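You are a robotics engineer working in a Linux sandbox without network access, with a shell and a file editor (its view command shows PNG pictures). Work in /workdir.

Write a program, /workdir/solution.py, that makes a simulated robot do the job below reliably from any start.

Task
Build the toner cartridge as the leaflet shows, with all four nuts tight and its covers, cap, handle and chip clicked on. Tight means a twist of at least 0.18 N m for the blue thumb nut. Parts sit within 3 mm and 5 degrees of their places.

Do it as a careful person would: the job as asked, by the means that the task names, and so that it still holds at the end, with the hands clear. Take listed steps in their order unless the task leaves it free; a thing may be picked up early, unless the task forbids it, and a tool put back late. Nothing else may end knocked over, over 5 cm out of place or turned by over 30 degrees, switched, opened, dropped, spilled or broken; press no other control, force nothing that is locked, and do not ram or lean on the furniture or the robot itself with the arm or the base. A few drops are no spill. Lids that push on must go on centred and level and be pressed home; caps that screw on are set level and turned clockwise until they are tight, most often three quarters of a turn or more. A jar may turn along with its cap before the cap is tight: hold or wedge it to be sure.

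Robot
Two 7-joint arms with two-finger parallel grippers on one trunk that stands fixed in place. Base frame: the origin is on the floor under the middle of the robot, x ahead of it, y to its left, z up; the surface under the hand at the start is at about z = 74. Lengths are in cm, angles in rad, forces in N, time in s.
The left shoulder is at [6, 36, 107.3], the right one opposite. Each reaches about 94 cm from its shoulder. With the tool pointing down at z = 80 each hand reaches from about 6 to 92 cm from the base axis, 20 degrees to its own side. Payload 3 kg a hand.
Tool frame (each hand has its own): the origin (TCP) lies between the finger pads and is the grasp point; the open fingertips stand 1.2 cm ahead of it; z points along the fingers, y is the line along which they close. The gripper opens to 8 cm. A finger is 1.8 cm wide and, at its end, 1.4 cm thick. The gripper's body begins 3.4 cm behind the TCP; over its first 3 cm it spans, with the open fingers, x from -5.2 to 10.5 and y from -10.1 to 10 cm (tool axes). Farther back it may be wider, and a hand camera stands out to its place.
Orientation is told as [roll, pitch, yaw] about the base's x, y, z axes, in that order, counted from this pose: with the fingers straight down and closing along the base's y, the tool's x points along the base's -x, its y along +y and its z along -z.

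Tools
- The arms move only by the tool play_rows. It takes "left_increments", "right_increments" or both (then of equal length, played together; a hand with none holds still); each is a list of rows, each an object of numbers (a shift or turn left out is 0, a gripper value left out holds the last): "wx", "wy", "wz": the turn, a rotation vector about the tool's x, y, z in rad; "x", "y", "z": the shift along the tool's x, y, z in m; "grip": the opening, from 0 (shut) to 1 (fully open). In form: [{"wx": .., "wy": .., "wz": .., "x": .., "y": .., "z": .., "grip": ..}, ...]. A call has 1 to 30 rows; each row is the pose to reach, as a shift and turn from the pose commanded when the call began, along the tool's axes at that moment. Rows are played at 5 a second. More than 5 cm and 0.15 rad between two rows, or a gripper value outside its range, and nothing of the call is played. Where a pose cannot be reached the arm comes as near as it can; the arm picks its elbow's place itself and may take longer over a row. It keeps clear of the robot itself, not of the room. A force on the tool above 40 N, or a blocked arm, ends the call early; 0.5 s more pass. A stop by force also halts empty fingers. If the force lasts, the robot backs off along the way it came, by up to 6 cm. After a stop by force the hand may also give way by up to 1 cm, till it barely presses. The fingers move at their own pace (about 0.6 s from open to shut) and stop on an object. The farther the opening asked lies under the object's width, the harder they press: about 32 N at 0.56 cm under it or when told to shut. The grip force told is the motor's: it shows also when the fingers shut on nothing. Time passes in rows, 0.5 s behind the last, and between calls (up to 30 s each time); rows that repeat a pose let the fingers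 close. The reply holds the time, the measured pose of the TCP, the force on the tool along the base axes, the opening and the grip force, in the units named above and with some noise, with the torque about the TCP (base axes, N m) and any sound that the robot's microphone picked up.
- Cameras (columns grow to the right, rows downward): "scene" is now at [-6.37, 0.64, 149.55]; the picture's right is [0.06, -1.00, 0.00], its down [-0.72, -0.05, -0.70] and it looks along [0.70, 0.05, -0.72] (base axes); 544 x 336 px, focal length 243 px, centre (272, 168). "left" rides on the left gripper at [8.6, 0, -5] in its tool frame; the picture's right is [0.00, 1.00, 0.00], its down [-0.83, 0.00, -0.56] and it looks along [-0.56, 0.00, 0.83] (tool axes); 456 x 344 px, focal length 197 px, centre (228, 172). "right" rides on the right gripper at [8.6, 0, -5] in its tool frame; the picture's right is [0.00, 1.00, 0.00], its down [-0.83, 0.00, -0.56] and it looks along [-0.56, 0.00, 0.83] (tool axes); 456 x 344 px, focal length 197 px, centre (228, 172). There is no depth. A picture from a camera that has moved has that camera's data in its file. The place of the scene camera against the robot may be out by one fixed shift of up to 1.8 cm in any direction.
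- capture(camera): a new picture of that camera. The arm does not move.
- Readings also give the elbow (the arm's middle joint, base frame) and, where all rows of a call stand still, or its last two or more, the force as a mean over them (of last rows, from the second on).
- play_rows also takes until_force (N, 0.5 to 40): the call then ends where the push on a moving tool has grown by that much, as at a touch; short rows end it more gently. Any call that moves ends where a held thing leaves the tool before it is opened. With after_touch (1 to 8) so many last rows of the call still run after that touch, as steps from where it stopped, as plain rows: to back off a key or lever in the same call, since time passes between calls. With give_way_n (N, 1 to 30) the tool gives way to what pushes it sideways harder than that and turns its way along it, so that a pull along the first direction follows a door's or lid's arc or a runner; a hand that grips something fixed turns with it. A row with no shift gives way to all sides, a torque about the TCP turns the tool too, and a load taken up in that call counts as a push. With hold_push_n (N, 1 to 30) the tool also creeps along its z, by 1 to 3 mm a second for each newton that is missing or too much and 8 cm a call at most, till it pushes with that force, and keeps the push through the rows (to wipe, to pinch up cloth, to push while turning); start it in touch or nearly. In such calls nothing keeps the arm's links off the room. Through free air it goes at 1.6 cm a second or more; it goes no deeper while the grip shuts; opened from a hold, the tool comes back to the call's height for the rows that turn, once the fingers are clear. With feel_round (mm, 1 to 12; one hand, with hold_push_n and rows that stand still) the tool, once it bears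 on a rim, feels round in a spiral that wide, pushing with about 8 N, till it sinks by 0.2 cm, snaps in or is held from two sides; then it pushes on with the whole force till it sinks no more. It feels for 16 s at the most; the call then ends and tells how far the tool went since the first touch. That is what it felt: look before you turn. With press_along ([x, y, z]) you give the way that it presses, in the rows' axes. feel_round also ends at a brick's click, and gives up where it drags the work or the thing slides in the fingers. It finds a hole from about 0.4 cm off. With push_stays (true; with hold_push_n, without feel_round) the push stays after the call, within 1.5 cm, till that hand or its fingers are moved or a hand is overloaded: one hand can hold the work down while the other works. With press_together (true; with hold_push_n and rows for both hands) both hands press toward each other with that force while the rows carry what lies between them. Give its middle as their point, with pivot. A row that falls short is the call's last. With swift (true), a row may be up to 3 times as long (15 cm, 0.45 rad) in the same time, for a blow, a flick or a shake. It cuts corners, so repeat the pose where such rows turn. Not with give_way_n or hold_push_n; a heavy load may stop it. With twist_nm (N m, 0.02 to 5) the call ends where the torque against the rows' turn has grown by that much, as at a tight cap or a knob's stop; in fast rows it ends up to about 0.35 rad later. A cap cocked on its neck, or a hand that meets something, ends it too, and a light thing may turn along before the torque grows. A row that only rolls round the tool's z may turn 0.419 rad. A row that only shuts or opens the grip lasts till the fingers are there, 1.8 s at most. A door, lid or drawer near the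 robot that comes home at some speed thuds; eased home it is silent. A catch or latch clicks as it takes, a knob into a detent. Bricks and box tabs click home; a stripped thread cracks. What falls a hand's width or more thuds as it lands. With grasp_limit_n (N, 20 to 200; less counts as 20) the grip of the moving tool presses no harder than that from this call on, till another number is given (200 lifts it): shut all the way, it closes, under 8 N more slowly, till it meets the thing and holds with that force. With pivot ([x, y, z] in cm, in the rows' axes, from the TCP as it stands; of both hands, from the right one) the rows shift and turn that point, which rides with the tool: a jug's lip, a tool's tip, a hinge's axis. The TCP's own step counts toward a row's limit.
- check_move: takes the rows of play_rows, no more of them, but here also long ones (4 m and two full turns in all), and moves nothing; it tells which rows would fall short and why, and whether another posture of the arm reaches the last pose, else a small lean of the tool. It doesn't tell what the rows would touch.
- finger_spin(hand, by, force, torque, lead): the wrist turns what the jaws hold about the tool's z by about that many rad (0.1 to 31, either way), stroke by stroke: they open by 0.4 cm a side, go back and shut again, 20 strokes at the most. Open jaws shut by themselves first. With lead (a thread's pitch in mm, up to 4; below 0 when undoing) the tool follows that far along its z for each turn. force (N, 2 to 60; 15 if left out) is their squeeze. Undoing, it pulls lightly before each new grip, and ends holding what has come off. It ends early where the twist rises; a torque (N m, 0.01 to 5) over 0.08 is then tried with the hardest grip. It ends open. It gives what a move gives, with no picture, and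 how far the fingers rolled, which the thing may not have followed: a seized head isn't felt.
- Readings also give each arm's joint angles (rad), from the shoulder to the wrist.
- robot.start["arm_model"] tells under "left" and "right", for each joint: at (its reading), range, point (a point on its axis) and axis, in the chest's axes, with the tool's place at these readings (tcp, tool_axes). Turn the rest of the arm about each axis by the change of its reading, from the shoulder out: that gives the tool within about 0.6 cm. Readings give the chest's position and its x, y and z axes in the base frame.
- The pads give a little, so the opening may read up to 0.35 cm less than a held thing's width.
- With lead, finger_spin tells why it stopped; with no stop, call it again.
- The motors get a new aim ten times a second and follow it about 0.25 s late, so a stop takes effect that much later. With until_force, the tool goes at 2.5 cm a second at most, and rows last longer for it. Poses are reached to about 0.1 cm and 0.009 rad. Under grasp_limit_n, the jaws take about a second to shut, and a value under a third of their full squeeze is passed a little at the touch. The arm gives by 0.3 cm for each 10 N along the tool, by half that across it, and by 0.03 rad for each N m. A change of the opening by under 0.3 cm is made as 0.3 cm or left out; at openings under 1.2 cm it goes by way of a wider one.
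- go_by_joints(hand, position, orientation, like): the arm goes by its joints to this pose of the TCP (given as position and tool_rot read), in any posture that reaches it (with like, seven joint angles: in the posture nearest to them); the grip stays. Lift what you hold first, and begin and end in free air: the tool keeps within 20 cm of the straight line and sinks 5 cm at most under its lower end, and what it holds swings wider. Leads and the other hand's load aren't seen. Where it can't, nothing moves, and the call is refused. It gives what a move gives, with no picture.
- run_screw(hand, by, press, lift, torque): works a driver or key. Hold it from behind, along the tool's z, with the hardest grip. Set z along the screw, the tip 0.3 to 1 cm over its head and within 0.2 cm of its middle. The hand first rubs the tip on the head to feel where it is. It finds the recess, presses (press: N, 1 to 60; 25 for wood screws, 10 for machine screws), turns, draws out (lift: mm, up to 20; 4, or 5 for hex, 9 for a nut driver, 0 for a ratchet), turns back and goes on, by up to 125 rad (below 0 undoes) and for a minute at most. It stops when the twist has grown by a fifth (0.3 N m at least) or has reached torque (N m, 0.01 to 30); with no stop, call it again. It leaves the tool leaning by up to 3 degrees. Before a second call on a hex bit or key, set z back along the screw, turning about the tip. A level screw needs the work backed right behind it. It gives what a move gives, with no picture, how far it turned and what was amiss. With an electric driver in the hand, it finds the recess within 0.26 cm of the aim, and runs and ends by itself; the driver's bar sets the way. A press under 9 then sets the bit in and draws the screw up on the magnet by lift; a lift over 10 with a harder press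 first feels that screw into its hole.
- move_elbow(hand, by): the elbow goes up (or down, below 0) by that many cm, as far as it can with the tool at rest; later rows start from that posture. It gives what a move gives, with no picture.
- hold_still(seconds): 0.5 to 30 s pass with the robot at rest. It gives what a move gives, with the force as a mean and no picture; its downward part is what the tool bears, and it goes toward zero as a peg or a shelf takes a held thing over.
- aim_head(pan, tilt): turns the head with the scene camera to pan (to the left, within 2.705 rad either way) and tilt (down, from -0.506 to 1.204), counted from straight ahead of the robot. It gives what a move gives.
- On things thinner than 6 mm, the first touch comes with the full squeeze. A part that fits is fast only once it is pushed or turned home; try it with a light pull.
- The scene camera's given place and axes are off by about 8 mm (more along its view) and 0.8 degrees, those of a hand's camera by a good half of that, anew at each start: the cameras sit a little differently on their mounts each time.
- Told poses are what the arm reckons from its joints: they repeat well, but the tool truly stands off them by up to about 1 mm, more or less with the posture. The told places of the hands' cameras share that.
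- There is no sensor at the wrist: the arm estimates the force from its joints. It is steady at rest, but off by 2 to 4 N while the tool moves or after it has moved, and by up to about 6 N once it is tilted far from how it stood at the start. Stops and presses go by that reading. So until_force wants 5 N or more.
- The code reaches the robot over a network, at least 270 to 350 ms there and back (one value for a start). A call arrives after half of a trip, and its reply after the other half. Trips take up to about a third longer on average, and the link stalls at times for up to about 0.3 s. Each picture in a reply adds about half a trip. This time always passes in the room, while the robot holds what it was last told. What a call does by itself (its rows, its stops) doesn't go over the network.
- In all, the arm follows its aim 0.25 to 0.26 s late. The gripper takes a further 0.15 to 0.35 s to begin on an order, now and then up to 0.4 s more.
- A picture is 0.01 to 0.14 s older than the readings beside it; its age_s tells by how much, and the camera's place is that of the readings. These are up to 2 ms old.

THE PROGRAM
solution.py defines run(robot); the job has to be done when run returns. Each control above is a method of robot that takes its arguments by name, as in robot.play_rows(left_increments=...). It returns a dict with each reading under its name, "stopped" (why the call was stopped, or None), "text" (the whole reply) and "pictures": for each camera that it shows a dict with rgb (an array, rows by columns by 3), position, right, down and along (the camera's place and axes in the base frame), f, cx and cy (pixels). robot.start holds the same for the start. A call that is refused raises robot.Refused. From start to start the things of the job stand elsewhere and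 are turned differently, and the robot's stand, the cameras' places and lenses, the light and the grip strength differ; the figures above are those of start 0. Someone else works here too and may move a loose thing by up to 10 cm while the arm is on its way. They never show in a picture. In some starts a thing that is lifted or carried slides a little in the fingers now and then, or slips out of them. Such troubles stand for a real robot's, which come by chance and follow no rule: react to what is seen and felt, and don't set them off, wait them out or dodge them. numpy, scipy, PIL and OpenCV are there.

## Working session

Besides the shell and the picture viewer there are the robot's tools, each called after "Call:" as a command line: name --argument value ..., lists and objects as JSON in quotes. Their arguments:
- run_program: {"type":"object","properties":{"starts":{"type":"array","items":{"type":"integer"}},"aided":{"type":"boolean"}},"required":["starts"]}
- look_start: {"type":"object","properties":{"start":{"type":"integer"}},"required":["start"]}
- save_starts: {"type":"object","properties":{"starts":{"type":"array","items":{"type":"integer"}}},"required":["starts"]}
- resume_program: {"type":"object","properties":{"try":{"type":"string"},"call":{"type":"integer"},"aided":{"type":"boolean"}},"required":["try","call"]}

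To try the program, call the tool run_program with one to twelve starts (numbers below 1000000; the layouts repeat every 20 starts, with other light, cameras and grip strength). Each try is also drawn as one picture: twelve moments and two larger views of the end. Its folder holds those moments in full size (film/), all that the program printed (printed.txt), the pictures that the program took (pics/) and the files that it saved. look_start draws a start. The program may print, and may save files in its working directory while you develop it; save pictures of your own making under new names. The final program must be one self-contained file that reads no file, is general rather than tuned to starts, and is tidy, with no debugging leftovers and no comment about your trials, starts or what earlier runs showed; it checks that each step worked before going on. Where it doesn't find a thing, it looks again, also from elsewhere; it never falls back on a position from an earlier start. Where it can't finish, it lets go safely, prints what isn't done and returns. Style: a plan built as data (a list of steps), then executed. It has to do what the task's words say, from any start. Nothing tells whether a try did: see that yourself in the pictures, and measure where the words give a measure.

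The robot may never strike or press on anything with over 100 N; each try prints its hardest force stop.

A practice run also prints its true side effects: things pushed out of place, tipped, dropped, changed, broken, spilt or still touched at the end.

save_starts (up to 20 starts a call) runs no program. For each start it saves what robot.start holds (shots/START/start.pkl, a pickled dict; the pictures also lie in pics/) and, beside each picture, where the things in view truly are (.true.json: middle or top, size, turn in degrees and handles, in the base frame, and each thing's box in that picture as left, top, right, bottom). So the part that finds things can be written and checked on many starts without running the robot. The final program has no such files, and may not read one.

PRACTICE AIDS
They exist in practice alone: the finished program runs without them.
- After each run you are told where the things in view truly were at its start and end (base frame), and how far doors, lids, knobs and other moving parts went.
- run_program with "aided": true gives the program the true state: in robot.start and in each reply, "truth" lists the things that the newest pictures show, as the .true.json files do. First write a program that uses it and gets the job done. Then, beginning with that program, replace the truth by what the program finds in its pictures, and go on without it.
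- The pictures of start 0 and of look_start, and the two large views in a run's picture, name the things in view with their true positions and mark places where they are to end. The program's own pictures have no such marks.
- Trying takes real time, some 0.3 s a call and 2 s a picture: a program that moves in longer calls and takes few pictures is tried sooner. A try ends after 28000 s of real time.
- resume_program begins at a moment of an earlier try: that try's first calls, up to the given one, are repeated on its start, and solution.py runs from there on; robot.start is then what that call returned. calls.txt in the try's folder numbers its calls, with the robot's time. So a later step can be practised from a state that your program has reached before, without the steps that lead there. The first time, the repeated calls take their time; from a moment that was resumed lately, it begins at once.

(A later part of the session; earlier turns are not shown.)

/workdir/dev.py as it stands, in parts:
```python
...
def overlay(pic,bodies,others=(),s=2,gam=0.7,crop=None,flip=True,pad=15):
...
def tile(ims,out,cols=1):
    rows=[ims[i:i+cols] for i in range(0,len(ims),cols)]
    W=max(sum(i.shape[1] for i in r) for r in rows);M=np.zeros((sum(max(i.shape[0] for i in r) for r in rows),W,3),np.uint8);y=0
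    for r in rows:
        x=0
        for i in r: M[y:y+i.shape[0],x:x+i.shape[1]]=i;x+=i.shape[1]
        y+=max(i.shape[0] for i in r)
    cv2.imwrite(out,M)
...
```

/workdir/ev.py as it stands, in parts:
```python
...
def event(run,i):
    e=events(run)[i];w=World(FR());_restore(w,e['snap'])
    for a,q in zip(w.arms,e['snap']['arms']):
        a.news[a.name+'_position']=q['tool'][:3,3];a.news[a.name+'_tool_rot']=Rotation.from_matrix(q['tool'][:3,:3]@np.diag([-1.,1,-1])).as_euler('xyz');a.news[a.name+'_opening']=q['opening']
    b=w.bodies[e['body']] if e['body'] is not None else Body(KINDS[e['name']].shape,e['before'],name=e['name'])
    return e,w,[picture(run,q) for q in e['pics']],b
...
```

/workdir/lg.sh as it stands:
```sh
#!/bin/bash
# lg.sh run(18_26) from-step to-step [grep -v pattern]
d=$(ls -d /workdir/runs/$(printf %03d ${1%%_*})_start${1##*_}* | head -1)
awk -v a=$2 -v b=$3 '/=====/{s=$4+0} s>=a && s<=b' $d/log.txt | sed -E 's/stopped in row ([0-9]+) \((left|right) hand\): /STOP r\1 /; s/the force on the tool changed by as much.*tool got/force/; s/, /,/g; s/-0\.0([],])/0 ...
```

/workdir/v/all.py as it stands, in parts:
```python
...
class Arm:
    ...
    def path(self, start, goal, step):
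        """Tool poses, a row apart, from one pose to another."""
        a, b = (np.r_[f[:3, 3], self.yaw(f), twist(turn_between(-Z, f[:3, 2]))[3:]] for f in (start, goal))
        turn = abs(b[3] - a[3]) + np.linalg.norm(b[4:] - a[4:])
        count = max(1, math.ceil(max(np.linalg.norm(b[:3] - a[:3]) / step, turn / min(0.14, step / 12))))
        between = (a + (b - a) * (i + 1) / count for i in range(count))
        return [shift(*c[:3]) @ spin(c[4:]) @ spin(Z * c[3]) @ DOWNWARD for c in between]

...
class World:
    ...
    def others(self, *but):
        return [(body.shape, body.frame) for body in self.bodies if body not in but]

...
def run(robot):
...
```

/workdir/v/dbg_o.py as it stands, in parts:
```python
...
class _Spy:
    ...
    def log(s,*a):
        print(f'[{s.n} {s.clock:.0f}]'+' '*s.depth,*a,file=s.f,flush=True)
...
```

```bash
cd /workdir && W=180 ./lg.sh 19_25 11 14 "route|is_on False" | head -120
```

```text
[114 203] ===== 11 put on nut 1
[118 209] refind #39 housing True 0.57/0.88 d[.03,-.02,0][0,0,.001] at[72.12,6.33,76.92] slant0.00 err[.02,-.07,.02] 
[118 209] refind #40 nut True 0.84/1.26 d[-.06,-.01,.03][0,0,.341] at[57.38,5.68,75.37] slant0.00 err[-.02,-.02,.07] 
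[120 215]    . r {'until_force': 8} at [57.39,5.69,76.39] F [0,-.8,.3] M [.21,0,.15] op 4.01 0.0   
[121 216] take op 2.47 f 36.8 
[123 219]  check_hold #41 nut  0.72/0.74 d[-.01,.02,-.04][-.005,0,.0] at[69.88,.39,82.5] slant0.01 err[-.02,-.01,0] 
[123 219]  refind #42 housing True 0.52/0.49 d[.09,0,.03][0,0,-.002] at[72.21,6.32,76.95] slant0.00 err[.11,-.08,.05] 
[126 223]  check_hold #43 nut  0.81/0.69 d[0,.02,.01][-.001,0,.0] at[69.96,.41,80.53] slant0.00 err[-.04,.01,.03] 
[126 223]  refind #44 housing True 0.54/0.59 d[0,.01,0][0,0,-.001] at[72.21,6.34,76.95] slant0.00 err[.11,-.06,.05] 
[127 226]    . r {'until_force': 7} at [69.9,.31,80.71] F [.7,-1.5,.1] M [.18,0,-.06] op 2.47 37.2   
[128 226]  check_hold #45 nut  0.81/0.65 d[0,.01,.01][0,0,0] at[69.9,.38,79.69] slant0.00 err[0,.08,-.01] 
[128 226] put_on True rel[-.04,0,.74] cpu2.3
[130 230] is_on True 
[134 234] refind #46 housing True 0.65/1.19 d[-.18,-.03,-.02][0,0,-.002] at[72.03,6.33,76.93] slant0.00 err[.03,.03,.03] 
[134 234] refind #47 nut True 0.78/1.15 d[-.02,-.06,-.02][0,0,.19] at[69.91,.31,79.55] slant0.00 err[.01,.01,.05] 
[134 234] is_on True 
[134 234] ===== 12 put on nut 2
[138 240] refind #48 nut True 0.79/1.14 d[-.03,-.02,.01][-.014,-.005,-.977] at[54.97,-6.06,75.05] slant0.69 err[-.03,.04,.05] 
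[142 248]    . r {'until_force': 8} at [54.8,-6.53,75.89] F [.6,-1.1,-.4] M [.06,.15,.01] op 3.97 0.0   
[143 250] take op 2.49 f 37.1 
[145 252]  check_hold #49 nut  0.84/0.75 d[0,-.01,-.02][.001,0,0] at[68.81,-6.75,82.94] slant0.00 err[.01,-.05,.04] 
[145 252]  refind #50 housing True 0.66/0.31 d[.19,.03,-.04][0,0,-.008] at[72.23,6.34,77.1] slant0.00 err[.23,.04,.2] 
[148 256]  check_hold #51 nut  0.86/0.77 d[.01,-.04,.02][.002,0,0] at[69.03,-6.67,80.84] slant0.00 err[.03,.03,.04] 
[148 256]  refind #52 housing True 0.68/0.25 d[.03,.03,.03][0,0,0] at[72.26,6.36,77.12] slant0.00 err[.26,.06,.22] 
[151 261]    . r {'until_force': 7} at [69.02,-6.49,81.61] F [-.8,-1.3,-.8] M [.16,-.08,.06] op 2.49 37.1 STOP r3 force  
[152 261]  check_hold #53 nut  0.83/0.77 d[0,-.02,-.05][.007,0,0] at[69.0,-6.6,80.58] slant0.01 err[0,0,-.02] 
[153 263] put_on False rel[-.01,.03,3.08] 
[155 265]  check_hold #54 nut  0.78/0.72 d[.06,-.05,.01][-.003,.001,0] at[69.1,-6.59,82.88] slant0.01 err[0,.11,-.02] 
[155 265]  refind #55 housing True 0.69/0.31 d[-.04,0,-.02][0,.0,.007] at[72.21,6.37,77.11] slant0.00 err[.21,.07,.21] 
[158 268]  check_hold #56 nut  0.78/0.79 d[-.01,.02,0][-.001,-.001,0] at[69.15,-6.63,80.87] slant0.00 err[-.05,.07,-.03] 
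[158 268]  refind #57 housing True 0.66/0.25 d[.03,-.01,.01][0,.0,0] at[72.24,6.36,77.12] slant0.00 err[.24,.06,.22] 
[160 272]    . r {'until_force': 7} at [69.23,-6.56,81.64] F [-.7,-.1,.6] M [.1,-.07,.03] op 2.49 36.5 STOP r3 force  
[161 272]  check_hold #58 nut  0.87/0.81 d[-.06,.05,.02][.014,0,.0] at[69.22,-6.69,80.63] slant0.01 err[.02,.01,.03] 
[162 274] put_on False rel[.15,-.04,3.16] 
[164 276]  check_hold #59 nut  0.78/0.73 d[.01,-.04,.01][-.002,0,.0] at[68.96,-6.65,82.91] slant0.00 err[.06,.05,.01] 
[164 276]  refind #60 housing True 0.68/0.31 d[.01,.01,-.01][0,.0,0] at[72.25,6.37,77.11] slant0.00 err[.25,.07,.21] 
[166 278]  check_hold #61 nut  0.86/0.77 d[.01,.02,-.02][.001,0,.0] at[68.96,-6.63,80.91] slant0.00 err[.06,.07,.01] 
[166 278]  refind #62 housing True 0.67/0.24 d[0,-.01,.03][0,.0,0] at[72.24,6.36,77.14] slant0.00 err[.24,.06,.24] 
[168 282]    . r {'until_force': 7} at [69.02,-6.55,81.14] F [-.7,-.5,-1.7] M [.11,-.09,.03] op 2.49 37.2   
[169 282]  check_hold #63 nut  0.85/0.77 d[0,.01,-.01][.001,0,0] at[69.0,-6.65,80.11] slant0.00 err[0,.05,.01] 
[169 282] put_on True rel[-.09,-.01,.78] 
[171 286] is_on True 
[175 290] refind #64 housing True 0.73/1.06 d[-.2,-.05,0][0,.0,.004] at[72.04,6.33,77.14] slant0.00 err[.04,.03,.24] 
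[175 290] refind #65 nut True 0.79/1.15 d[-.15,-.13,.06][0,0,-.273] at[68.92,-6.77,80.01] slant0.00 err[-.08,-.07,.11] 
[175 290] is_on True 
[175 290] ===== 13 put on nut 3
[180 301] refind #66 nut True 0.87/1.05 d[.06,.07,.04][.056,-.02,0] at[52.05,23.37,75.08] slant0.78 err[-.05,.07,-.02] 
[182 306]    . l {'until_force': 8} at [51.87,23.7,76.27] F [-1.8,-1.0,-3.8] M [0,-.18,.17] op 3.99 0.0   
[183 308] take op 2.51 f 37.1 
[185 311]  check_hold #67 nut  0.94/0.73 d[0,0,-.05][.001,0,0] at[71.27,12.7,82.56] slant0.01 err[.07,.1,.06] 
[185 311]  refind #68 housing False 0.73/1.06 d[0,.0,0][0,0,0] at[72.01,6.05,77.34] slant0.00 err[.01,-.25,.44] 
[189 319]  search housing 1.61 [72.06,6.06,77.37] err[.06,-.24,.47] 
[191 323]  check_hold #69 nut  0.84/0.61 d[-.01,0,.02][-.002,-.001,0] at[71.26,12.67,82.62] slant0.00 err[.06,-.03,.02] 
[191 323]  refind #70 housing True 0.61/0.57 d[-.03,.04,-.02][0,.0,.001] at[72.04,6.09,77.35] slant0.00 err[.04,-.21,.45] 
[194 327]  check_hold #71 nut  0.91/0.60 d[-.01,-.01,.03][.001,-.001,0] at[71.21,12.67,80.6] slant0.00 err[.01,.07,0] 
[194 327]  refind #72 housing False 0.61/0.57 d[0,.0,0][0,0,.0] at[72.04,6.09,77.35] slant0.00 err[.04,-.21,.45] 
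[198 334]  search housing 1.58 [72.09,6.08,77.38] err[.09,-.22,.48] 
[201 340]  check_hold #73 nut  0.91/0.64 d[-.01,-.02,-.04][0,0,0] at[71.29,12.71,80.63] slant0.00 err[-.01,.01,.03] 
[201 340]  refind #74 housing True 0.70/0.34 d[-.11,-.18,.11][0,0,.003] at[71.96,5.92,77.49] slant0.00 err[-.04,-.38,.59] 
[203 342]  check_hold #75 nut  0.94/0.59 d[.01,0,.06][.001,.001,0] at[71.12,12.53,80.73] slant0.00 err[.02,.03,.03] 
[203 342]  refind #76 housing True 0.68/0.36 d[0,-.01,.01][0,0,0] at[71.95,5.9,77.5] slant0.00 err[-.05,-.4,.6] 
[206 347]    . l {'until_force': 7} at [70.63,12.55,81.39] F [.6,-1.8,-.9] M [.23,.08,-.02] op 2.51 37.3 STOP r3 force  
[207 347]  check_hold #77 nut  0.94/0.56 d[.01,-.02,-.03][-.003,.001,0] at[71.23,12.56,80.28] slant0.00 err[-.07,.06,.08] 
[208 350] put_on False rel[.01,-.02,2.99] cpu7.2
[210 351]  check_hold #78 nut  0.90/0.58 d[-.01,0,-.02][0,-.001,0] at[71.21,12.52,82.69] slant0.01 err[.01,.02,-.01] 
[210 351]  refind #79 housing True 0.67/0.40 d[-.03,.01,.01][0,0,0] at[71.93,5.92,77.51] slant0.00 err[-.07,-.38,.61] 
[213 354]  check_hold #80 nut  0.93/0.61 d[0,.02,.06][.001,0,0] at[71.25,12.59,80.73] slant0.00 err[-.05,.09,.03] 
[213 354]  refind #81 housing True 0.69/0.32 d[.05,-.01,0][0,0,.001] at[71.97,5.9,77.51] slant0.00 err[-.03,-.4,.61] 
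[215 358]    . l {'until_force': 7} at [70.67,12.49,81.4] F [-1.4,-.4,-1.2] M [.02,-.19,-.03] op 2.51 36.8 STOP r3 force  
[216 358]  check_hold #82 nut  0.94/0.59 d[-.01,-.02,-.05][0,0,0] at[71.26,12.51,80.29] slant0.00 err[-.04,.01,.09] 
[217 361] put_on False rel[.11,-.01,3.03] 
[219 362]  check_hold #83 nut  0.92/0.62 d[.01,-.01,-.05][-.003,.001,0] at[71.08,12.58,82.67] slant0.01 err[-.02,.08,.07] 
[219 362]  refind #84 housing True 0.67/0.45 d[0,.01,0][0,0,-.001] at[71.97,5.91,77.51] slant0.00 err[-.03,-.39,.61] 
[222 366]  check_hold #85 nut  0.94/0.60 d[0,.03,.09][.003,0,0] at[71.08,12.5,80.74] slant0.00 err[-.02,0,.04] 
[222 366]  refind #86 housing True 0.69/0.31 d[-.01,0,0][0,0,0] at[71.96,5.91,77.51] slant0.00 err[-.04,-.39,.61] 
[225 371]    . l {'until_force': 7} at [70.53,12.48,81.37] F [.5,-2.9,-1.9] M [.33,.02,.11] op 2.51 37.3 STOP r3 force  
[226 371]  check_hold #87 nut  0.92/0.56 d[-.01,-.01,0][0,-.001,0] at[71.14,12.5,80.31] slant0.01 err[.04,0,.11] 
[227 373] put_on False rel[-.07,.02,3.03] 
[229 374]  check_hold #88 nut  0.93/0.59 d[0,-.01,-.04][-.001,0,.0] at[71.15,12.66,82.63] slant0.01 err[-.05,.06,.03] 
[229 374]  refind #89 housing True 0.67/0.40 d[-.01,-.01,0][0,0,0] at[71.94,5.91,77.51] slant0.00 err[-.06,-.39,.61] 
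[231 377]  check_hold #90 nut  0.92/0.61 d[.01,-.02,.02][.002,.001,0] at[71.09,12.61,80.72] slant0.01 err[-.01,.01,.02] 
[231 377]  refind #91 housing True 0.68/0.30 d[0,0,0][0,0,0] at[71.94,5.9,77.51] slant0.00 err[-.06,-.4,.61] 
[234 380]  check_hold #92 nut  0.92/0.58 d[.01,-.01,-.03][-.002,.001,0] at[71.13,12.64,80.69] slant0.00 err[-.07,.04,.09] 
[234 380]  refind #93 housing True 0.69/0.34 d[.01,-.01,0][0,0,0] at[71.95,5.89,77.51] slant0.00 err[-.05,-.41,.61] 
[237 385]    . l {'until_force': 7} at [70.61,12.62,81.37] F [1.6,-1.0,-2.8] M [.18,.17,.02] op 2.51 36.7 STOP r3 force  
[238 385]  check_hold #94 nut  0.92/0.62 d[-.01,.01,.05][0,-.001,0] at[71.19,12.61,80.31] slant0.01 err[-.01,.01,.01] 
[239 388] put_on False rel[.03,.08,3.07] cpu1.5
[241 391]  check_hold #95 nut  0.94/1.06 d[.09,.1,-.03][.001,-.002,0] at[52.07,23.25,77.19] slant0.78 err[.07,.05,-.01] 
[243 395]    . l {'until_force': 7} at [51.81,23.71,76.43] F [.6,-2.0,-3.3] M [.06,.13,0] op 2.51 36.6   
[245 398] set_down None 
[249 403] refind #96 nut True 0.87/1.03 d[-.09,.11,-.1][-.011,.028,-2.909] at[51.98,23.41,75.05] slant0.76 err[.08,.11,-.05] 
[251 409]    . l {'until_force': 8} at [51.84,23.7,76.27] F [1.5,0,-2.6] M [-.03,.09,-.1] op 4.01 0.0   
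[252 410] take op 2.51 f 36.7 
[254 414]  check_hold #97 nut  0.90/0.76 d[0,-.03,.01][0,-.001,0] at[71.25,12.41,82.53] slant0.01 err[.05,.11,.03] 
[254 414]  refind #98 housing False 0.69/0.34 d[0,0,.0][0,.0,0] at[71.95,5.89,77.51] slant0.00 err[-.05,-.41,.61] 
[258 422]  search housing 1.62 [72.06,6.05,77.36] err[.06,-.25,.46] cpu1.5
[260 426]  check_hold #99 nut  0.91/0.61 d[-.01,-.03,-.03][-.005,-.001,0] at[71.29,12.54,82.55] slant0.00 err[.09,.04,.05] 
[260 426]  refind #100 housing True 0.61/0.56 d[-.01,.03,0][0,.0,.001] at[72.05,6.08,77.36] slant0.00 err[.05,-.22,.46] 
[263 431]  check_hold #101 nut  0.86/0.60 d[-.01,-.02,-.01][0,-.001,0] at[71.24,12.59,80.61] slant0.01 err[.04,-.01,.01] 
[263 431]  refind #102 housing True 0.69/0.29 d[-.07,-.2,.15][0,0,0] at[71.95,5.89,77.51] slant0.00 err[-.05,-.41,.61] 
[265 433]  check_hold #103 nut  0.94/0.54 d[0,-.01,.03][.001,-.001,0] at[71.18,12.46,80.76] slant0.00 err[-.02,.06,.06] 
[265 433]  refind #104 housing True 0.70/0.32 d[-.02,-.01,0][0,0,0] at[71.94,5.88,77.51] slant0.00 err[-.06,-.42,.61] 
[268 438]    . l {'until_force': 7} at [70.64,12.32,81.39] F [1.0,2.0,3.4] M [.08,-.01,-.03] op 2.51 37.7   
[269 438]  check_hold #105 nut  0.90/0.51 d[0,-.02,.01][.002,0,0] at[71.18,12.43,80.29] slant0.01 err[-.02,.03,.09] 
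[270 441] put_on False rel[-.06,-.1,3.04] cpu4.8
[272 442]  check_hold #106 nut  0.92/0.61 d[0,-.01,-.04][.001,-.001,0] at[71.19,12.52,82.68] slant0.00 err[-.01,.02,.08] 
[272 442]  refind #107 housing True 0.71/0.51 d[.01,0,0][0,0,0] at[71.95,5.88,77.51] slant0.00 err[-.05,-.42,.61] 
[274 444]  check_hold #108 nut  0.93/0.55 d[.01,0,.04][-.001,0,.0] at[71.1,12.51,80.74] slant0.00 err[0,.01,.04] 
[274 444]  refind #109 housing True 0.70/0.34 d[-.01,-.02,0][0,0,0] at[71.93,5.86,77.51] slant0.00 err[-.07,-.44,.61] 
[275 447]    . l {'until_force': 7} at [70.71,12.41,81.41] F [0,-1.3,.3] M [.11,-.02,.1] op 2.51 36.5 STOP r3 force  
[276 447]  check_hold #110 nut  0.92/0.53 d[-.01,-.01,-.03][0,-.001,0] at[71.21,12.52,80.29] slant0.00 err[-.09,.02,-.01] 
[277 449] put_on False rel[-.01,.01,2.99] 
[279 450]  check_hold #111 nut  0.91/0.58 d[-.01,.02,0][-.003,-.001,0] at[71.21,12.45,82.66] slant0.00 err[.01,.05,.06] 
[279 450]  refind #112 housing True 0.71/0.48 d[.02,.01,0][0,0,-.001] at[71.95,5.87,77.51] slant0.00 err[-.05,-.43,.61] 
[282 454]  check_hold #113 nut  0.91/0.56 d[.01,0,.03][.003,.001,0] at[71.25,12.51,80.73] slant0.00 err[-.05,.01,.03] 
[282 454]  refind #114 housing True 0.72/0.31 d[-.01,-.01,0][0,0,.001] at[71.93,5.86,77.51] slant0.00 err[-.07,-.44,.61] 
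[283 456]    . l {'until_force': 7} at [70.75,12.46,81.41] F [-1.4,-.6,-1.0] M [.08,-.14,-.03] op 2.51 37.1 STOP r3 force  
[284 456]  check_hold #115 nut  0.94/0.54 d[-.01,-.01,-.02][-.001,-.001,0] at[71.27,12.57,80.3] slant0.00 err[-.03,.07,0] 
[285 459] put_on False rel[.14,.05,3.03] 
[287 460]  check_hold #116 nut  0.92/0.62 d[.01,-.01,-.01][.002,0,0] at[70.99,12.44,82.7] slant0.00 err[-.01,.04,0] 
```

```bash
cd /workdir && W=170 ./lg.sh 19_25 15 16 "route|is_on False" | sed -E "s/\{'twist_nm': 0.45\}/TW/; s/\{'until_force': ([0-9]+)\}/UF\1/" | head -90
```

```text
[474 792] ===== 15 tighten nut 1
[474 792]  stance left seat=False c0.22 w-1.4 lean[0] tool[76.16,19.27,80.43] to[72.7,6.27,74.01] 
[476 796]  refind #176 housing True 0.68/0.68 d[0,.01,0][0,.0,0] at[71.92,6.37,77.37] slant0.00 err[.02,-.03,.47] 
[476 796]  stance left seat=False c0.20 w-1.4 lean[0] tool[76.16,19.28,80.43] to[72.7,6.28,74.02] 
[478 800]    . l {'hold_push_n': 15,'push_stays': True} at [76.13,19.25,79.83] F [-.4,-.3,.2] M [-.01,0,.01] op 1.01 0.2 STOP r3 the force on the tool passed its limit at
[478 800] hold_down None 
[481 807]  refind #177 housing False 0.68/0.68 d[0,.0,0][0,0,0] at[71.92,6.37,77.37] slant0.00 err[.02,-.03,.47] cpu1.6
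[481 807] screw_down TROUBLE the housing is not where it was
[490 828] search housing 1.63 [71.98,6.42,77.42] err[.08,.02,.52] cpu2.2
[490 828]  stance left seat=False c0.31 w-1.4 lean[0] tool[76.24,19.32,80.48] to[72.76,6.33,74.06] 
[492 834]  refind #178 housing True 0.68/0.65 d[-.03,.05,-.03][0,0,.001] at[71.95,6.47,77.39] slant0.00 err[.05,.07,.49] 
[492 834]  stance left seat=False c0.20 w-1.4 lean[0] tool[76.2,19.38,80.45] to[72.73,6.39,74.03] 
[494 839]    . l {'hold_push_n': 15,'push_stays': True} at [76.34,19.31,79.8] F [-6.2,2.2,16.8] M [0,.33,-.28] op 0.08 2.6   
[494 839] hold_down None 
[497 846]  refind #179 housing True 0.56/0.47 d[.1,-.15,-.02][0,0,-.004] at[72.04,6.32,77.37] slant0.00 err[.04,-.08,.47] 
[500 852]    . r UF8 at [69.77,.42,80.15] F [-.7,-.6,-.4] M [.07,.02,.08] op 3.78 0.1   
[504 864]    . r TW at [69.82,.37,80.28] F [-1.5,.4,1.0] M [.17,-.16,0] op 2.45 37.3   
[505 872]    . r TW at [69.75,.32,80.2] F [-3.5,-.4,-.7] M [.06,-.08,-.03] op 2.51 36.9   
[506 880]    . r TW at [69.8,.31,80.28] F [-1.5,-1.1,-.3] M [.19,-.18,-.14] op 2.51 36.8   
[507 888]    . r TW at [69.77,.3,80.23] F [-.2,-.3,-.4] M [.08,-.09,-.06] op 2.45 37.1   
[508 896]    . r TW at [69.74,.32,80.22] F [.1,-.5,.8] M [.03,.07,.03] op 2.51 37.1   
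[509 904]    . r TW at [69.74,.31,80.21] F [-3.3,-2.5,.4] M [.33,.03,.07] op 2.47 36.6   
[510 912]    . r TW at [69.74,.29,80.24] F [.5,-.2,-1.0] M [-.07,.03,.1] op 2.45 36.6   
[511 916]    . r TW at [69.84,.29,80.15] F [0,-.9,-.2] M [.18,-.02,-.04] op 2.47 36.5 STOP r12 the torque grew by the amount asked; the commanded pose is 
[517 930]     . r {} at [69.74,.3,80.2] F [-.1,-1.0,1.5] M [.19,-.04,.1] op 2.49 36.8   
[518 931]     . r {} at [69.74,.31,80.19] F [-2.7,-1.3,1.0] M [-.14,-.12,.2] op 2.51 36.9   
[519 932]     . r {} at [69.73,.31,80.18] F [-1.4,-1.3,1.2] M [-.09,-.21,.06] op 2.49 37.0   
[520 933]     . r {} at [69.73,.31,80.18] F [.4,-.6,-.8] M [.01,-.02,.08] op 2.45 36.8   
[521 934]     . r {} at [69.74,.33,80.18] F [2.3,-1.5,.7] M [.37,.07,.21] op 2.45 37.1   
[522 935]     . r {} at [69.79,.33,80.19] F [3.1,-1.3,.3] M [.06,.21,.32] op 2.49 37.3   
[523 936]     . r {} at [69.72,.34,80.18] F [.6,-1.2,.3] M [-.08,.09,.25] op 2.51 37.4   
[524 937]     . r {} at [69.79,.33,80.19] F [.2,-1.6,-.9] M [.12,-.02,.21] op 2.51 37.3   
[525 938]     . r {} at [69.74,.33,80.18] F [-.2,-1.9,.4] M [.33,-.04,.01] op 2.45 37.1   
[525 938]  twist_borne 0.16285714285714284 
[525 938] screw_down True 
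[528 942]      q [-2.114,-.946,2.452,1.36,.632,1.058,-2.618]
[528 942]      . r {} at [68.76,1.76,86.96] F [.4,-2.3,-1.0] M [.22,.12,-.05] op 3.27 0.1   [('right hand out of reach,approached as far as the arm can','row 2 (row 2: th
[528 942]   go TROUBLE the right arm did not get there (fell short)
[528 942]  travel TROUBLE the right arm did not get there (fell short)
[528 942] height_on_stud TROUBLE the right arm did not get there (fell short)
[535 956] search housing 1.58 [71.87,6.41,77.4] err[.07,.01,.5] cpu2.3
[535 956]  stance left seat=False c0.31 w-1.4 lean[0] tool[76.4,19.22,80.46] to[72.65,6.31,74.04] 
[537 963]  refind #180 housing True 0.65/0.62 d[0,.02,0][0,0,.001] at[71.88,6.44,77.4] slant0.00 err[.08,.04,.5] 
[537 963]  stance left seat=False c0.20 w-1.4 lean[0] tool[76.38,19.25,80.46] to[72.66,6.33,74.04] 
[539 969]    . l {'hold_push_n': 15,'push_stays': True} at [76.47,19.22,79.83] F [-3.9,2.1,15.8] M [-.09,.36,-.06] op 0.06 1.8   
[539 969] hold_down None 
[542 976]  refind #181 housing True 0.58/0.43 d[.01,-.13,-.02][0,0,-.002] at[71.87,6.3,77.38] slant0.00 err[-.03,0,.48] 
[544 981]    . r UF8 at [69.51,.35,80.24] F [-1.7,-.5,0] M [.09,-.1,.06] op 3.76 0.0   
[547 985]  Traceback (most recent call last):
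  File "solution.py",line 2009,in run
    try: skill(world,*arguments)
         ~~~~~^^^^^^^^^^^^^^^^^^
  File "solution.py",line 1839,in tighten
    tight = screw_down(world,arm,seat)
  File "solution.py",line 1964,in g
    try: x=f(*a,**k)
           ~^^^^^^^^
  File "solution.py",line 1793,in screw_down
    expected = 2 * math.pi * world.mounted[seat] / LEAD / STROKE
                             ~~~~~~~~~~~~~^^^^^^
KeyError: Seat(name='nut',frame=array([[ 1.  , 0.  , 0.  ,-2.34],
       [ 0.  , 1.  , 0.  ,-6.2 ],
       [ 0.  , 0.  , 1.  , 4.2 ],
       [ 0.  , 0.  , 0.  , 1.  ]]),stops=(1.6,),release=0.75,rest=0.62,presses=())

[547 985]  ===== 16 tighten nut 2
[549 988]   refind #182 housing False 0.58/0.43 d[0,0,.0][0,0,0] at[71.87,6.3,77.38] slant0.00 err[.07,-.1,.48] 
[549 988]  screw_down TROUBLE the housing is not where it was
[558 1008]  search housing 1.61 [71.88,6.4,77.4] err[.08,0,.5] 
[558 1008]   stance left seat=False c0.31 w-1.4 lean[0] tool[76.48,19.19,80.46] to[72.66,6.29,74.04] 
[560 1013]   refind #183 housing True 0.68/0.62 d[-.04,.02,-.03][0,0,.001] at[71.85,6.42,77.36] slant0.00 err[.05,.02,.46] 
[560 1013]   stance left seat=False c0.20 w-1.4 lean[0] tool[76.43,19.22,80.42] to[72.62,6.32,74.0] 
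[562 1018]     . l {'hold_push_n': 15,'push_stays': True} at [76.59,19.16,79.8] F [-3.4,1.9,15.3] M [0,.19,-.04] op 0.04 1.6   
[562 1018]  hold_down None 
[565 1026]   refind #184 housing True 0.65/0.23 d[.07,-.08,.01][0,0,-.006] at[71.91,6.34,77.37] slant0.00 err[.11,-.06,.47] 
[568 1031]     . r UF8 at [68.46,-6.62,80.65] F [-.6,-.9,.4] M [.08,-.04,-.02] op 3.84 0.0   
[570 1040]     . r TW at [68.44,-6.59,80.61] F [-.6,-1.5,0] M [.22,-.05,0] op 2.47 37.3   
[571 1047]     . r TW at [68.48,-6.62,80.63] F [-.5,-1.1,-.4] M [.04,-.06,.01] op 2.51 37.1   
[572 1055]     . r TW at [68.42,-6.64,80.63] F [-.2,-.8,-.1] M [.05,0,-.03] op 2.47 37.2   
[573 1062]     . r TW at [68.43,-6.6,80.67] F [1.0,.2,1.0] M [.1,.16,-.01] op 2.45 38.1   
[574 1070]     . r TW at [68.41,-6.61,80.67] F [-.1,-1.6,1.1] M [.05,.09,.1] op 2.51 36.9   
[575 1078]     . r TW at [68.45,-6.62,80.68] F [-1.2,1.2,-.4] M [-.19,-.09,-.12] op 2.45 37.4   
[576 1087]     . r TW at [68.43,-6.64,80.67] F [-.1,-2.1,.2] M [.2,.07,-.03] op 2.45 37.6   
[577 1090]     . r TW at [68.51,-6.66,80.6] F [.5,-3.4,-1.3] M [.27,-.08,.01] op 2.47 36.5 STOP r12 the torque grew by the amount asked; the commanded pos
[583 1104]      . r {} at [68.49,-6.63,80.66] F [-.9,-1.1,-.6] M [.22,0,.34] op 2.45 37.4   
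[584 1105]      . r {} at [68.46,-6.63,80.73] F [1.4,0,1.3] M [.01,.05,.48] op 2.47 36.6   
[585 1106]      . r {} at [68.48,-6.62,80.73] F [-.1,-.6,2.9] M [.07,-.05,.28] op 2.49 36.2   
[586 1107]      . r {} at [68.43,-6.63,80.73] F [-1.1,-1.5,1.9] M [.07,.04,.18] op 2.45 37.1   
[587 1108]      . r {} at [68.51,-6.63,80.73] F [1.5,-.4,2.0] M [.1,.08,.17] op 2.43 37.1   
[588 1109]      . r {} at [68.45,-6.63,80.73] F [2.0,-1.8,.7] M [.14,.03,.41] op 2.41 36.9   
```

```bash
cd /workdir && cat > lg.sh <<'EOF'
#!/bin/bash
# lg.sh run(18_26) from-step to-step [grep -v pattern]
d=$(ls -d /workdir/runs/$(printf %03d ${1%%_*})_start${1##*_}* | head -1)
awk -v a=$2 -v b=$3 '/=====/{s=$4+0} s>=a && s<=b' $d/log.txt | grep -Ev "${4:-zzzz}" | sed -E "s/\{'twist_nm': 0.45\}/TW/; s/\{'until_force': ([0-9]+)\}/UF\1/; s/ \{\} / /; s/^\[([0-9]+) ([0-9]+)\] */\1|\2 /" | sed -E 's/stopped in row ([0-9]+) \((left|right) hand\): /STOP r\1 /; s/the force on the tool changed by as much.*tool got/force/; s/the torque grew.*/torque/; s/, /,/g; s/-0\.0([],])/0\1/g; s/([[,])0\.0([],])/\10\2/g; s/([[,-])0\./\1./g; s/check_hold/hold/; s/ slant0.00//; s/\[0,0,0\]//' | cut -c1-${W:-190}
EOF
W=150 ./lg.sh 19_27 20 21 "is_on False|refind.*housing True" | head -130
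```

```text
118|228 ===== 20 click on the chip
118|228 route right seat=False c4.05 w2.58 lean[.79,.4] tool[48.91,12.6,76.19] to[64.85,-20.43,74.89] 
122|238 refind #34 chip True 0.76/0.81 d[-.05,.02,.05][.011,0,3.142] at[49.22,12.38,75.18] slant1.57 err 
122|238 route right seat=False c3.97 w2.58 lean[.79,.4] tool[48.85,12.59,76.17] to[52.56,-22.43,74.89] 
125|245 . r UF8 at [48.84,12.53,76.15] F [.7,-.5,-.9] M [-.09,-.03,.14] op 3.93 0.0   
126|246 take op 2.55 f 40.7 
128|251 hold #35 chip  0.86/0.22 d[-.04,.5,0][-.261,0,-.002] at[52.88,-22.57,77.77] slant0.13 err 
130|255 . r UF7 at [52.27,-22.33,76.46] F [1.9,1.3,-1.1] M [-.28,.11,.14] op 2.55 41.4 STOP r4 force  
132|258 set_down None 
132|258 route right seat=True c1.89 w2.58 lean[.39,0] tool[52.32,-22.31,77.0] to[63.37,11.67,75.68] 
136|263 refind #36 chip True 0.87/1.02 d[-.05,.11,.83][-.009,-3.081,.611] at[52.41,-22.3,75.3] slant3.14 err 
136|263 route right seat=False c3.93 w2.58 lean[.92,.39] tool[51.94,-22.03,76.23] to[53.03,-22.29,75.6] 
138|269 . r UF8 at [51.92,-22.1,76.17] F [2.2,-.8,-1.3] M [-.1,.14,.05] op 3.93 0.2   
139|271 take op 2.55 f 40.8 
141|275 hold #37 chip  0.88/0.33 d[.02,1.13,-.09][-.294,-.005,-.003] at[52.07,-22.33,78.78] slant1.54 err 
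142|278 . r UF7 at [53.06,-22.36,76.18] F [.4,-.7,.1] M [-.19,.06,.17] op 2.55 40.9 STOP r6 force  
144|281 set_down None 
144|281 route right seat=False c2.60 w2.58 lean[.88,.26] tool[51.56,-22.39,77.68] to[52.32,-27.37,74.89] 
148|286 refind #38 chip True 0.84/1.14 d[-.17,-1.52,-.64][.033,.013,.006] at[52.67,-22.22,75.18] slant1.57 err 
148|286 route right seat=False c3.86 w2.58 lean[.79,.4] tool[52.24,-22.22,76.17] to[52.6,-22.29,74.89] 
150|294 . r UF8 at [52.22,-22.26,76.18] F [1.9,.5,-1.0] M [-.24,.31,0] op 3.93 0.1   
151|295 take op 2.55 f 41.2 
153|298 hold #39 chip  0.78/0.27 d[0,.02,1.21][.364,.003,.008] at[52.14,-22.3,78.79] slant0.03 err 
154|301 . r UF7 at [53.08,-22.24,76.22] F [1.7,-1.2,0] M [-.16,.11,.04] op 2.55 41.1 STOP r7 force  
156|304 set_down None 
156|304 route right seat=True c1.56 w2.58 lean[.03,0] tool[52.48,-22.23,77.63] to[63.37,11.67,75.68] 
160|309 refind #40 chip True 0.67/0.90 d[.06,-.49,-1.4][.026,-.007,-.014] at[52.65,-22.19,75.23] err 
160|309 route right seat=True c1.51 w2.58 lean[0,.0] tool[52.25,-22.19,76.23] to[63.37,11.67,75.68] 
162|314 . r UF8 at [52.32,-22.23,76.25] F [1.3,1.3,-2.4] M [-.16,.22,.03] op 3.93 0.0   
163|316 take op 2.52 f 40.8 
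165|320 hold #41 chip  0.73/0.73 d[.02,-.05,.14][-.098,-.005,-.003] at[63.38,11.71,79.61] slant0.10 err 
168|324 hold #43 chip  0.98/0.39 d[.01,.52,-.81][-.511,-.003,-.001] at[62.44,11.72,76.55] slant0.51 err 
168|324 put_on TROUBLE the chip can't be mounted as it is held
170|328 hold #45 chip  0.92/0.70 d[0,-.03,0][.002,0,0] at[52.76,-17.3,77.58] slant0.39 err 
174|334 . r UF7 at [53.39,-17.2,77.23] F [1.3,-.2,-1.8] M [-.04,.12,.2] op 2.52 41.4   
176|338 set_down None 
176|338 route right seat=True c1.93 w2.58 lean[.39,0] tool[52.6,-17.18,76.6] to[63.31,11.76,75.73] 
180|342 refind #46 chip True 0.71/0.85 d[.03,-.38,-.43][.391,.003,-.012] at[53.4,-17.15,75.33] err 
180|342 route right seat=True c1.44 w2.58 lean[0,.0] tool[53.0,-17.14,76.33] to[63.31,11.76,75.73] 
183|348 . r UF8 at [53.04,-17.08,76.38] F [1.3,.8,-.6] M [-.21,.05,.13] op 4.02 0.0   
184|350 take op 2.52 f 40.8 
186|354 hold #47 chip  0.72/0.72 d[.06,.09,.11][-.057,0,-.001] at[63.26,11.9,79.52] slant0.05 err 
188|356 hold #49 chip  0.85/0.39 d[.02,.39,-.19][-.5,.004,.002] at[62.56,11.75,77.19] slant0.50 err 
188|356 put_on TROUBLE the chip can't be mounted as it is held
190|360 hold #51 chip  0.89/0.63 d[-.04,.79,-.62][-.055,-.002,0] at[56.11,-2.25,76.76] slant0.44 err 
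193|366 . r UF7 at [57.75,-2.93,77.57] F [.6,-.8,-1.0] M [-.22,.07,.13] op 2.52 41.0   
195|370 set_down None 
195|370 route right seat=True c1.83 w2.58 lean[.39,0] tool[56.65,-2.23,76.7] to[63.27,11.75,75.72] 
199|374 refind #53 chip True 0.71/1.06 d[.01,-.54,.03][-.002,-1.751,-2.607] at[56.69,-2.24,75.17] slant1.57 err 
199|374 route right seat=False c4.13 w2.58 lean[.65,.53] tool[56.44,-2.1,76.21] to[52.84,-17.34,74.89] 
201|380 . r UF8 at [56.49,-2.06,76.24] F [1.4,0,-2.6] M [-.14,.03,-.01] op 4.02 0.1   
202|382 take op 2.55 f 41.1 
204|385 hold #54 chip  0.80/-.01 d[0,.04,.01][.006,0,0] at[52.72,-17.2,77.7] slant0.40 err 
206|389 . r UF7 at [53.31,-17.6,76.25] F [1.0,.3,-.9] M [-.33,-.03,.08] op 2.55 41.2   
208|392 set_down None 
208|392 route right seat=True c1.90 w2.58 lean[.39,0] tool[52.58,-17.18,76.69] to[63.29,11.71,75.69] 
212|397 refind #55 chip True 0.69/0.83 d[-.04,-.04,-.4][-.392,-.004,-.009] at[52.96,-17.35,75.28] err 
212|397 route right seat=True c1.48 w2.58 lean[0,.0] tool[52.62,-17.15,76.28] to[63.29,11.71,75.69] 
214|402 . r UF8 at [52.65,-17.12,76.3] F [.4,.7,-1.6] M [-.12,-.09,.03] op 3.93 0.0   
215|404 take op 2.52 f 41.4 
217|407 hold #56 chip  0.73/0.76 d[-.02,-.04,.05][-.071,.008,.001] at[63.15,11.74,79.6] slant0.07 err 
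220|411 hold #58 chip  1.00/0.43 d[.04,.74,-.94][-.542,-.002,-.001] at[62.11,11.74,76.43] slant0.54 err 
220|411 put_on TROUBLE the chip can't be mounted as it is held
222|415 hold #60 chip  0.87/0.61 d[0,.05,-.07][-.004,0,0] at[56.63,-2.28,77.46] slant0.39 err 
225|420 . r UF7 at [57.55,-1.72,77.52] F [.7,-.1,-1.2] M [-.12,.03,.02] op 2.52 41.3   
227|423 set_down None 
227|423 route right seat=True c1.89 w2.58 lean[.39,0] tool[56.55,-2.28,76.64] to[63.27,11.74,75.73] 
231|428 refind #62 chip True 0.84/1.11 d[.05,-.44,.12][.021,-1.747,-2.604] at[56.45,-2.29,75.16] slant1.57 err 
231|428 route right seat=False c4.27 w2.58 lean[.65,.53] tool[56.2,-2.44,76.2] to[52.56,-22.43,74.89] 
234|435 . r UF8 at [56.15,-2.48,76.2] F [-1.0,1.1,-.9] M [-.19,.16,.07] op 4.02 0.2   
235|437 take op 2.55 f 41.0 
237|442 hold #63 chip  0.67/-.12 d[0,-.02,-.02][-.006,0,0] at[52.27,-22.3,77.51] slant0.39 err 
240|446 . r UF7 at [53.06,-22.73,76.28] F [.7,-.2,0] M [-.23,.13,.17] op 2.55 41.4   
242|450 set_down None 
242|450 route right seat=True c1.91 w2.58 lean[.39,0] tool[52.31,-22.3,76.66] to[63.25,11.7,75.66] 
246|454 refind #64 chip True 0.71/0.88 d[-.01,-.01,-.46][-.388,-.004,-.013] at[52.71,-22.52,75.21] err 
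246|454 route right seat=True c1.54 w2.58 lean[0,.0] tool[52.37,-22.31,76.21] to[63.25,11.7,75.66] 
249|461 . r UF8 at [52.4,-22.33,76.26] F [1.8,-.2,-1.3] M [-.09,.2,.02] op 3.93 0.2   
250|462 take op 2.52 f 41.2 
252|466 hold #65 chip  0.71/0.77 d[.06,.07,.08][-.055,.003,.002] at[63.18,11.86,79.44] slant0.05 err 
255|470 hold #67 chip  0.73/0.49 d[-.02,1.32,-.68][.09,.003,.001] at[62.01,11.84,76.86] slant0.09 err 
259|482 hold #69 chip  0.56/0.76 d[0,.01,-.01][-.002,0,0] at[63.31,11.86,77.44] slant0.01 err 
262|486 hold #71 chip  0.63/0.76 d[0,-.01,-.01][.003,0,0] at[64.75,11.48,77.42] slant0.01 err 
265|491 . r UF7 at [64.0,11.64,78.18] F [2.2,-.3,-.9] M [-.02,.13,.18] op 2.52 41.1   
266|491 hold #73 chip  0.57/0.78 d[0,0,-.01][0,.0,0] at[64.86,11.56,76.45] err 
266|491 put_on True rel[-.18,.02,.16] cpu1.8
267|493 . r at [63.99,11.63,77.94] F [2.6,-.2,-.2] M [-.02,.15,.19] op 2.52 41.4   
268|494 . r at [64.02,11.62,77.67] F [1.3,-.8,.2] M [.01,.05,.15] op 2.52 40.8   
269|496 . r at [64.02,11.61,77.42] F [1.6,-.7,0] M [0,.1,.12] op 2.52 41.3   
270|497 . r at [64.03,11.64,77.26] F [1.4,-1.3,2.7] M [-.01,.12,.11] op 2.52 40.9   
271|498 . r at [64.06,11.66,77.26] F [.3,-2.2,6.5] M [.03,.16,.13] op 2.52 40.8   
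272|500 . r at [64.08,11.67,77.25] F [.8,-1.3,10.4] M [.07,.15,.12] op 2.52 40.6   
273|501 . r at [64.08,11.67,77.25] F [-1.2,-3.1,14.4] M [.06,.17,.13] op 2.52 41.3   
274|502 . r at [64.12,11.68,77.26] F [-3.1,-4.7,19.9] M [.06,.2,.16] op 2.52 41.0   
275|503 . r at [64.18,11.74,77.27] F [-3.4,-4.9,22.9] M [-.01,.18,.15] op 2.52 40.9   
276|505 . r at [64.19,11.73,77.3] F [1.8,-1.1,.1] M [-.02,.18,.06] op 2.52 40.8   
276|505 push False 
278|508 STOP the chip is not home
278|508 ===== 21 click on the handle
278|508 route right seat=False c3.05 w7.16 lean[.65,.53] tool[50.5,2.01,76.4] to[64.61,-20.43,74.98] 
282|515 refind #74 handle True 0.72/1.06 d[-.01,-.01,-.03][0,-.008,0] at[50.69,1.42,75.38] slant1.57 err 
282|515 route right seat=False c2.92 w7.16 lean[.65,.53] tool[50.49,1.97,76.41] to[65.59,-20.69,74.98] 
285|522 . r UF8 at [50.47,1.94,76.43] F [1.4,.5,0] M [-.14,.03,-.03] op 8.01 0.1   
286|524 take op 7.14 f 40.8 
288|529 hold #75 handle  0.68/0.51 d[.08,0,-.03][.068,0,-.004] at[65.27,-20.4,78.15] slant0.32 err[.07,.1,.05] 
290|533 . r UF7 at [65.61,-20.76,77.25] F [1.7,.1,-.5] M [-.17,.17,.2] op 7.14 41.4   
292|536 set_down None 
292|536 route right seat=True c1.00 w7.16 lean[.39,0] tool[64.89,-20.26,77.01] to[68.01,1.76,78.13] 
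296|541 refind #76 handle True 0.78/1.09 d[-.06,.47,.59][-1.18,-.006,.006] at[63.81,-19.72,75.37] slant1.57 err 
296|541 route right seat=False c2.87 w7.16 lean[.26,.92] tool[63.32,-19.44,76.34] to[64.6,-25.06,74.98] 
301|554 . r UF8 at [63.29,-19.4,76.33] F [1.2,1.7,-1.7] M [-.17,.08,.1] op 7.74 0.1   
302|556 take op 7.14 f 41.0 
304|563 hold #77 handle  0.87/0.85 d[-.03,-.99,-.57][-.337,-.001,-.006] at[64.96,-25.74,77.43] slant0.06 err[.16,-.34,-.77] 
307|568 . r UF7 at [64.72,-25.16,78.15] F [1.2,-.9,-1.3] M [.06,-.03,.03] op 7.14 41.2   
309|572 set_down None 
309|572 route right seat=True c1.05 w7.16 lean[.39,0] tool[65.01,-25.71,76.98] to[68.01,1.76,78.13] 
313|576 refind #78 handle True 0.79/1.14 d[.07,.01,.42][1.178,.001,.003] at[65.42,-26.28,75.37] slant1.57 err[.02,.12,-.03] 
313|576 route right seat=False c2.83 w7.16 lean[.26,.92] tool[65.7,-26.76,76.33] to[65.53,-18.34,74.98] 
316|583 . r UF8 at [65.66,-26.75,76.34] F [2.2,1.1,-1.4] M [-.31,.17,.22] op 7.74 0.1   
317|585 take op 7.17 f 41.1 
320|594 hold #79 handle  0.64/0.77 d[.04,-.02,-.07][.045,-.001,0] at[65.33,-17.97,78.14] slant0.34 err[.03,.03,-.16] 
323|599 . r UF7 at [65.47,-18.37,77.24] F [.9,.2,1.4] M [-.55,.2,.2] op 7.17 41.2   
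325|602 set_down None 
325|602 route right seat=True c1.19 w7.16 lean[.13,.26] tool[65.14,-17.7,77.32] to[68.01,1.76,78.13] 
329|607 refind #80 handle True 0.74/0.94 d[-.12,.44,.57][.003,-1.741,-2.606] at[64.41,-16.66,75.39] slant1.57 err[-.09,.04,-.01] cpu1.6
329|607 route right seat=False c2.11 w7.16 lean[.26,0] tool[64.39,-16.63,76.36] to[66.13,-25.91,76.1] 
331|614 . r UF8 at [64.36,-16.6,76.34] F [.1,.1,.2] M [-.17,.03,.1] op 7.77 0.1   
332|616 take op 7.17 f 40.5 
334|620 hold #81 handle  0.55/0.86 d[0,.01,-.12][-.002,-.001,0] at[64.97,-25.56,77.76] slant1.83 err[-.03,-.06,-.04] 
336|624 . r UF7 at [64.44,-25.38,76.68] F [.9,.9,-.8] M [-.22,.03,0] op 7.17 40.4   
```

```bash
cd /workdir && export OMP_NUM_THREADS=1 OPENBLAS_NUM_THREADS=1 && cat > v/a2.py <<'EOF'
import sys;sys.path.insert(0,'/workdir')
from ev import *
ims=[]
run=sys.argv[1]
for i in map(int,sys.argv[2:]):
    e,w,ps,b=event(run,i);p=ps[0]
    for fr in (e['before'],e.get('after',b.frame)):
        b.frame=fr
        im=np.array(overlay(p,[b],w.others(b),s=3))
        ims.append(Image.fromarray(im[3*40:3*190,3*148:3*308]))
tile(ims,'v/e.png',4)
EOF
python3 v/a2.py 19_27 35 39 41 43 67 73
```

```text
Traceback (most recent call last):
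  File "/workdir/v/a2.py", line 11, in <module>
    tile(ims,'v/e.png',4)
    ~~~~^^^^^^^^^^^^^^^^^
  File "/workdir/dev.py", line 22, in tile
    W=max(sum(i.shape[1] for i in r) for r in rows);M=np.zeros((sum(max(i.shape[0] for i in r) for r in rows),W,3),np.uint8);y=0
  File "/workdir/dev.py", line 22, in <genexpr>
    W=max(sum(i.shape[1] for i in r) for r in rows);M=np.zeros((sum(max(i.shape[0] for i in r) for r in rows),W,3),np.uint8);y=0
          ~~~^^^^^^^^^^^^^^^^^^^^^^^
  File "/workdir/dev.py", line 22, in <genexpr>
    W=max(sum(i.shape[1] for i in r) for r in rows);M=np.zeros((sum(max(i.shape[0] for i in r) for r in rows),W,3),np.uint8);y=0
              ^^^^^^^
AttributeError: 'Image' object has no attribute 'shape'. Did you mean: 'save'?
```

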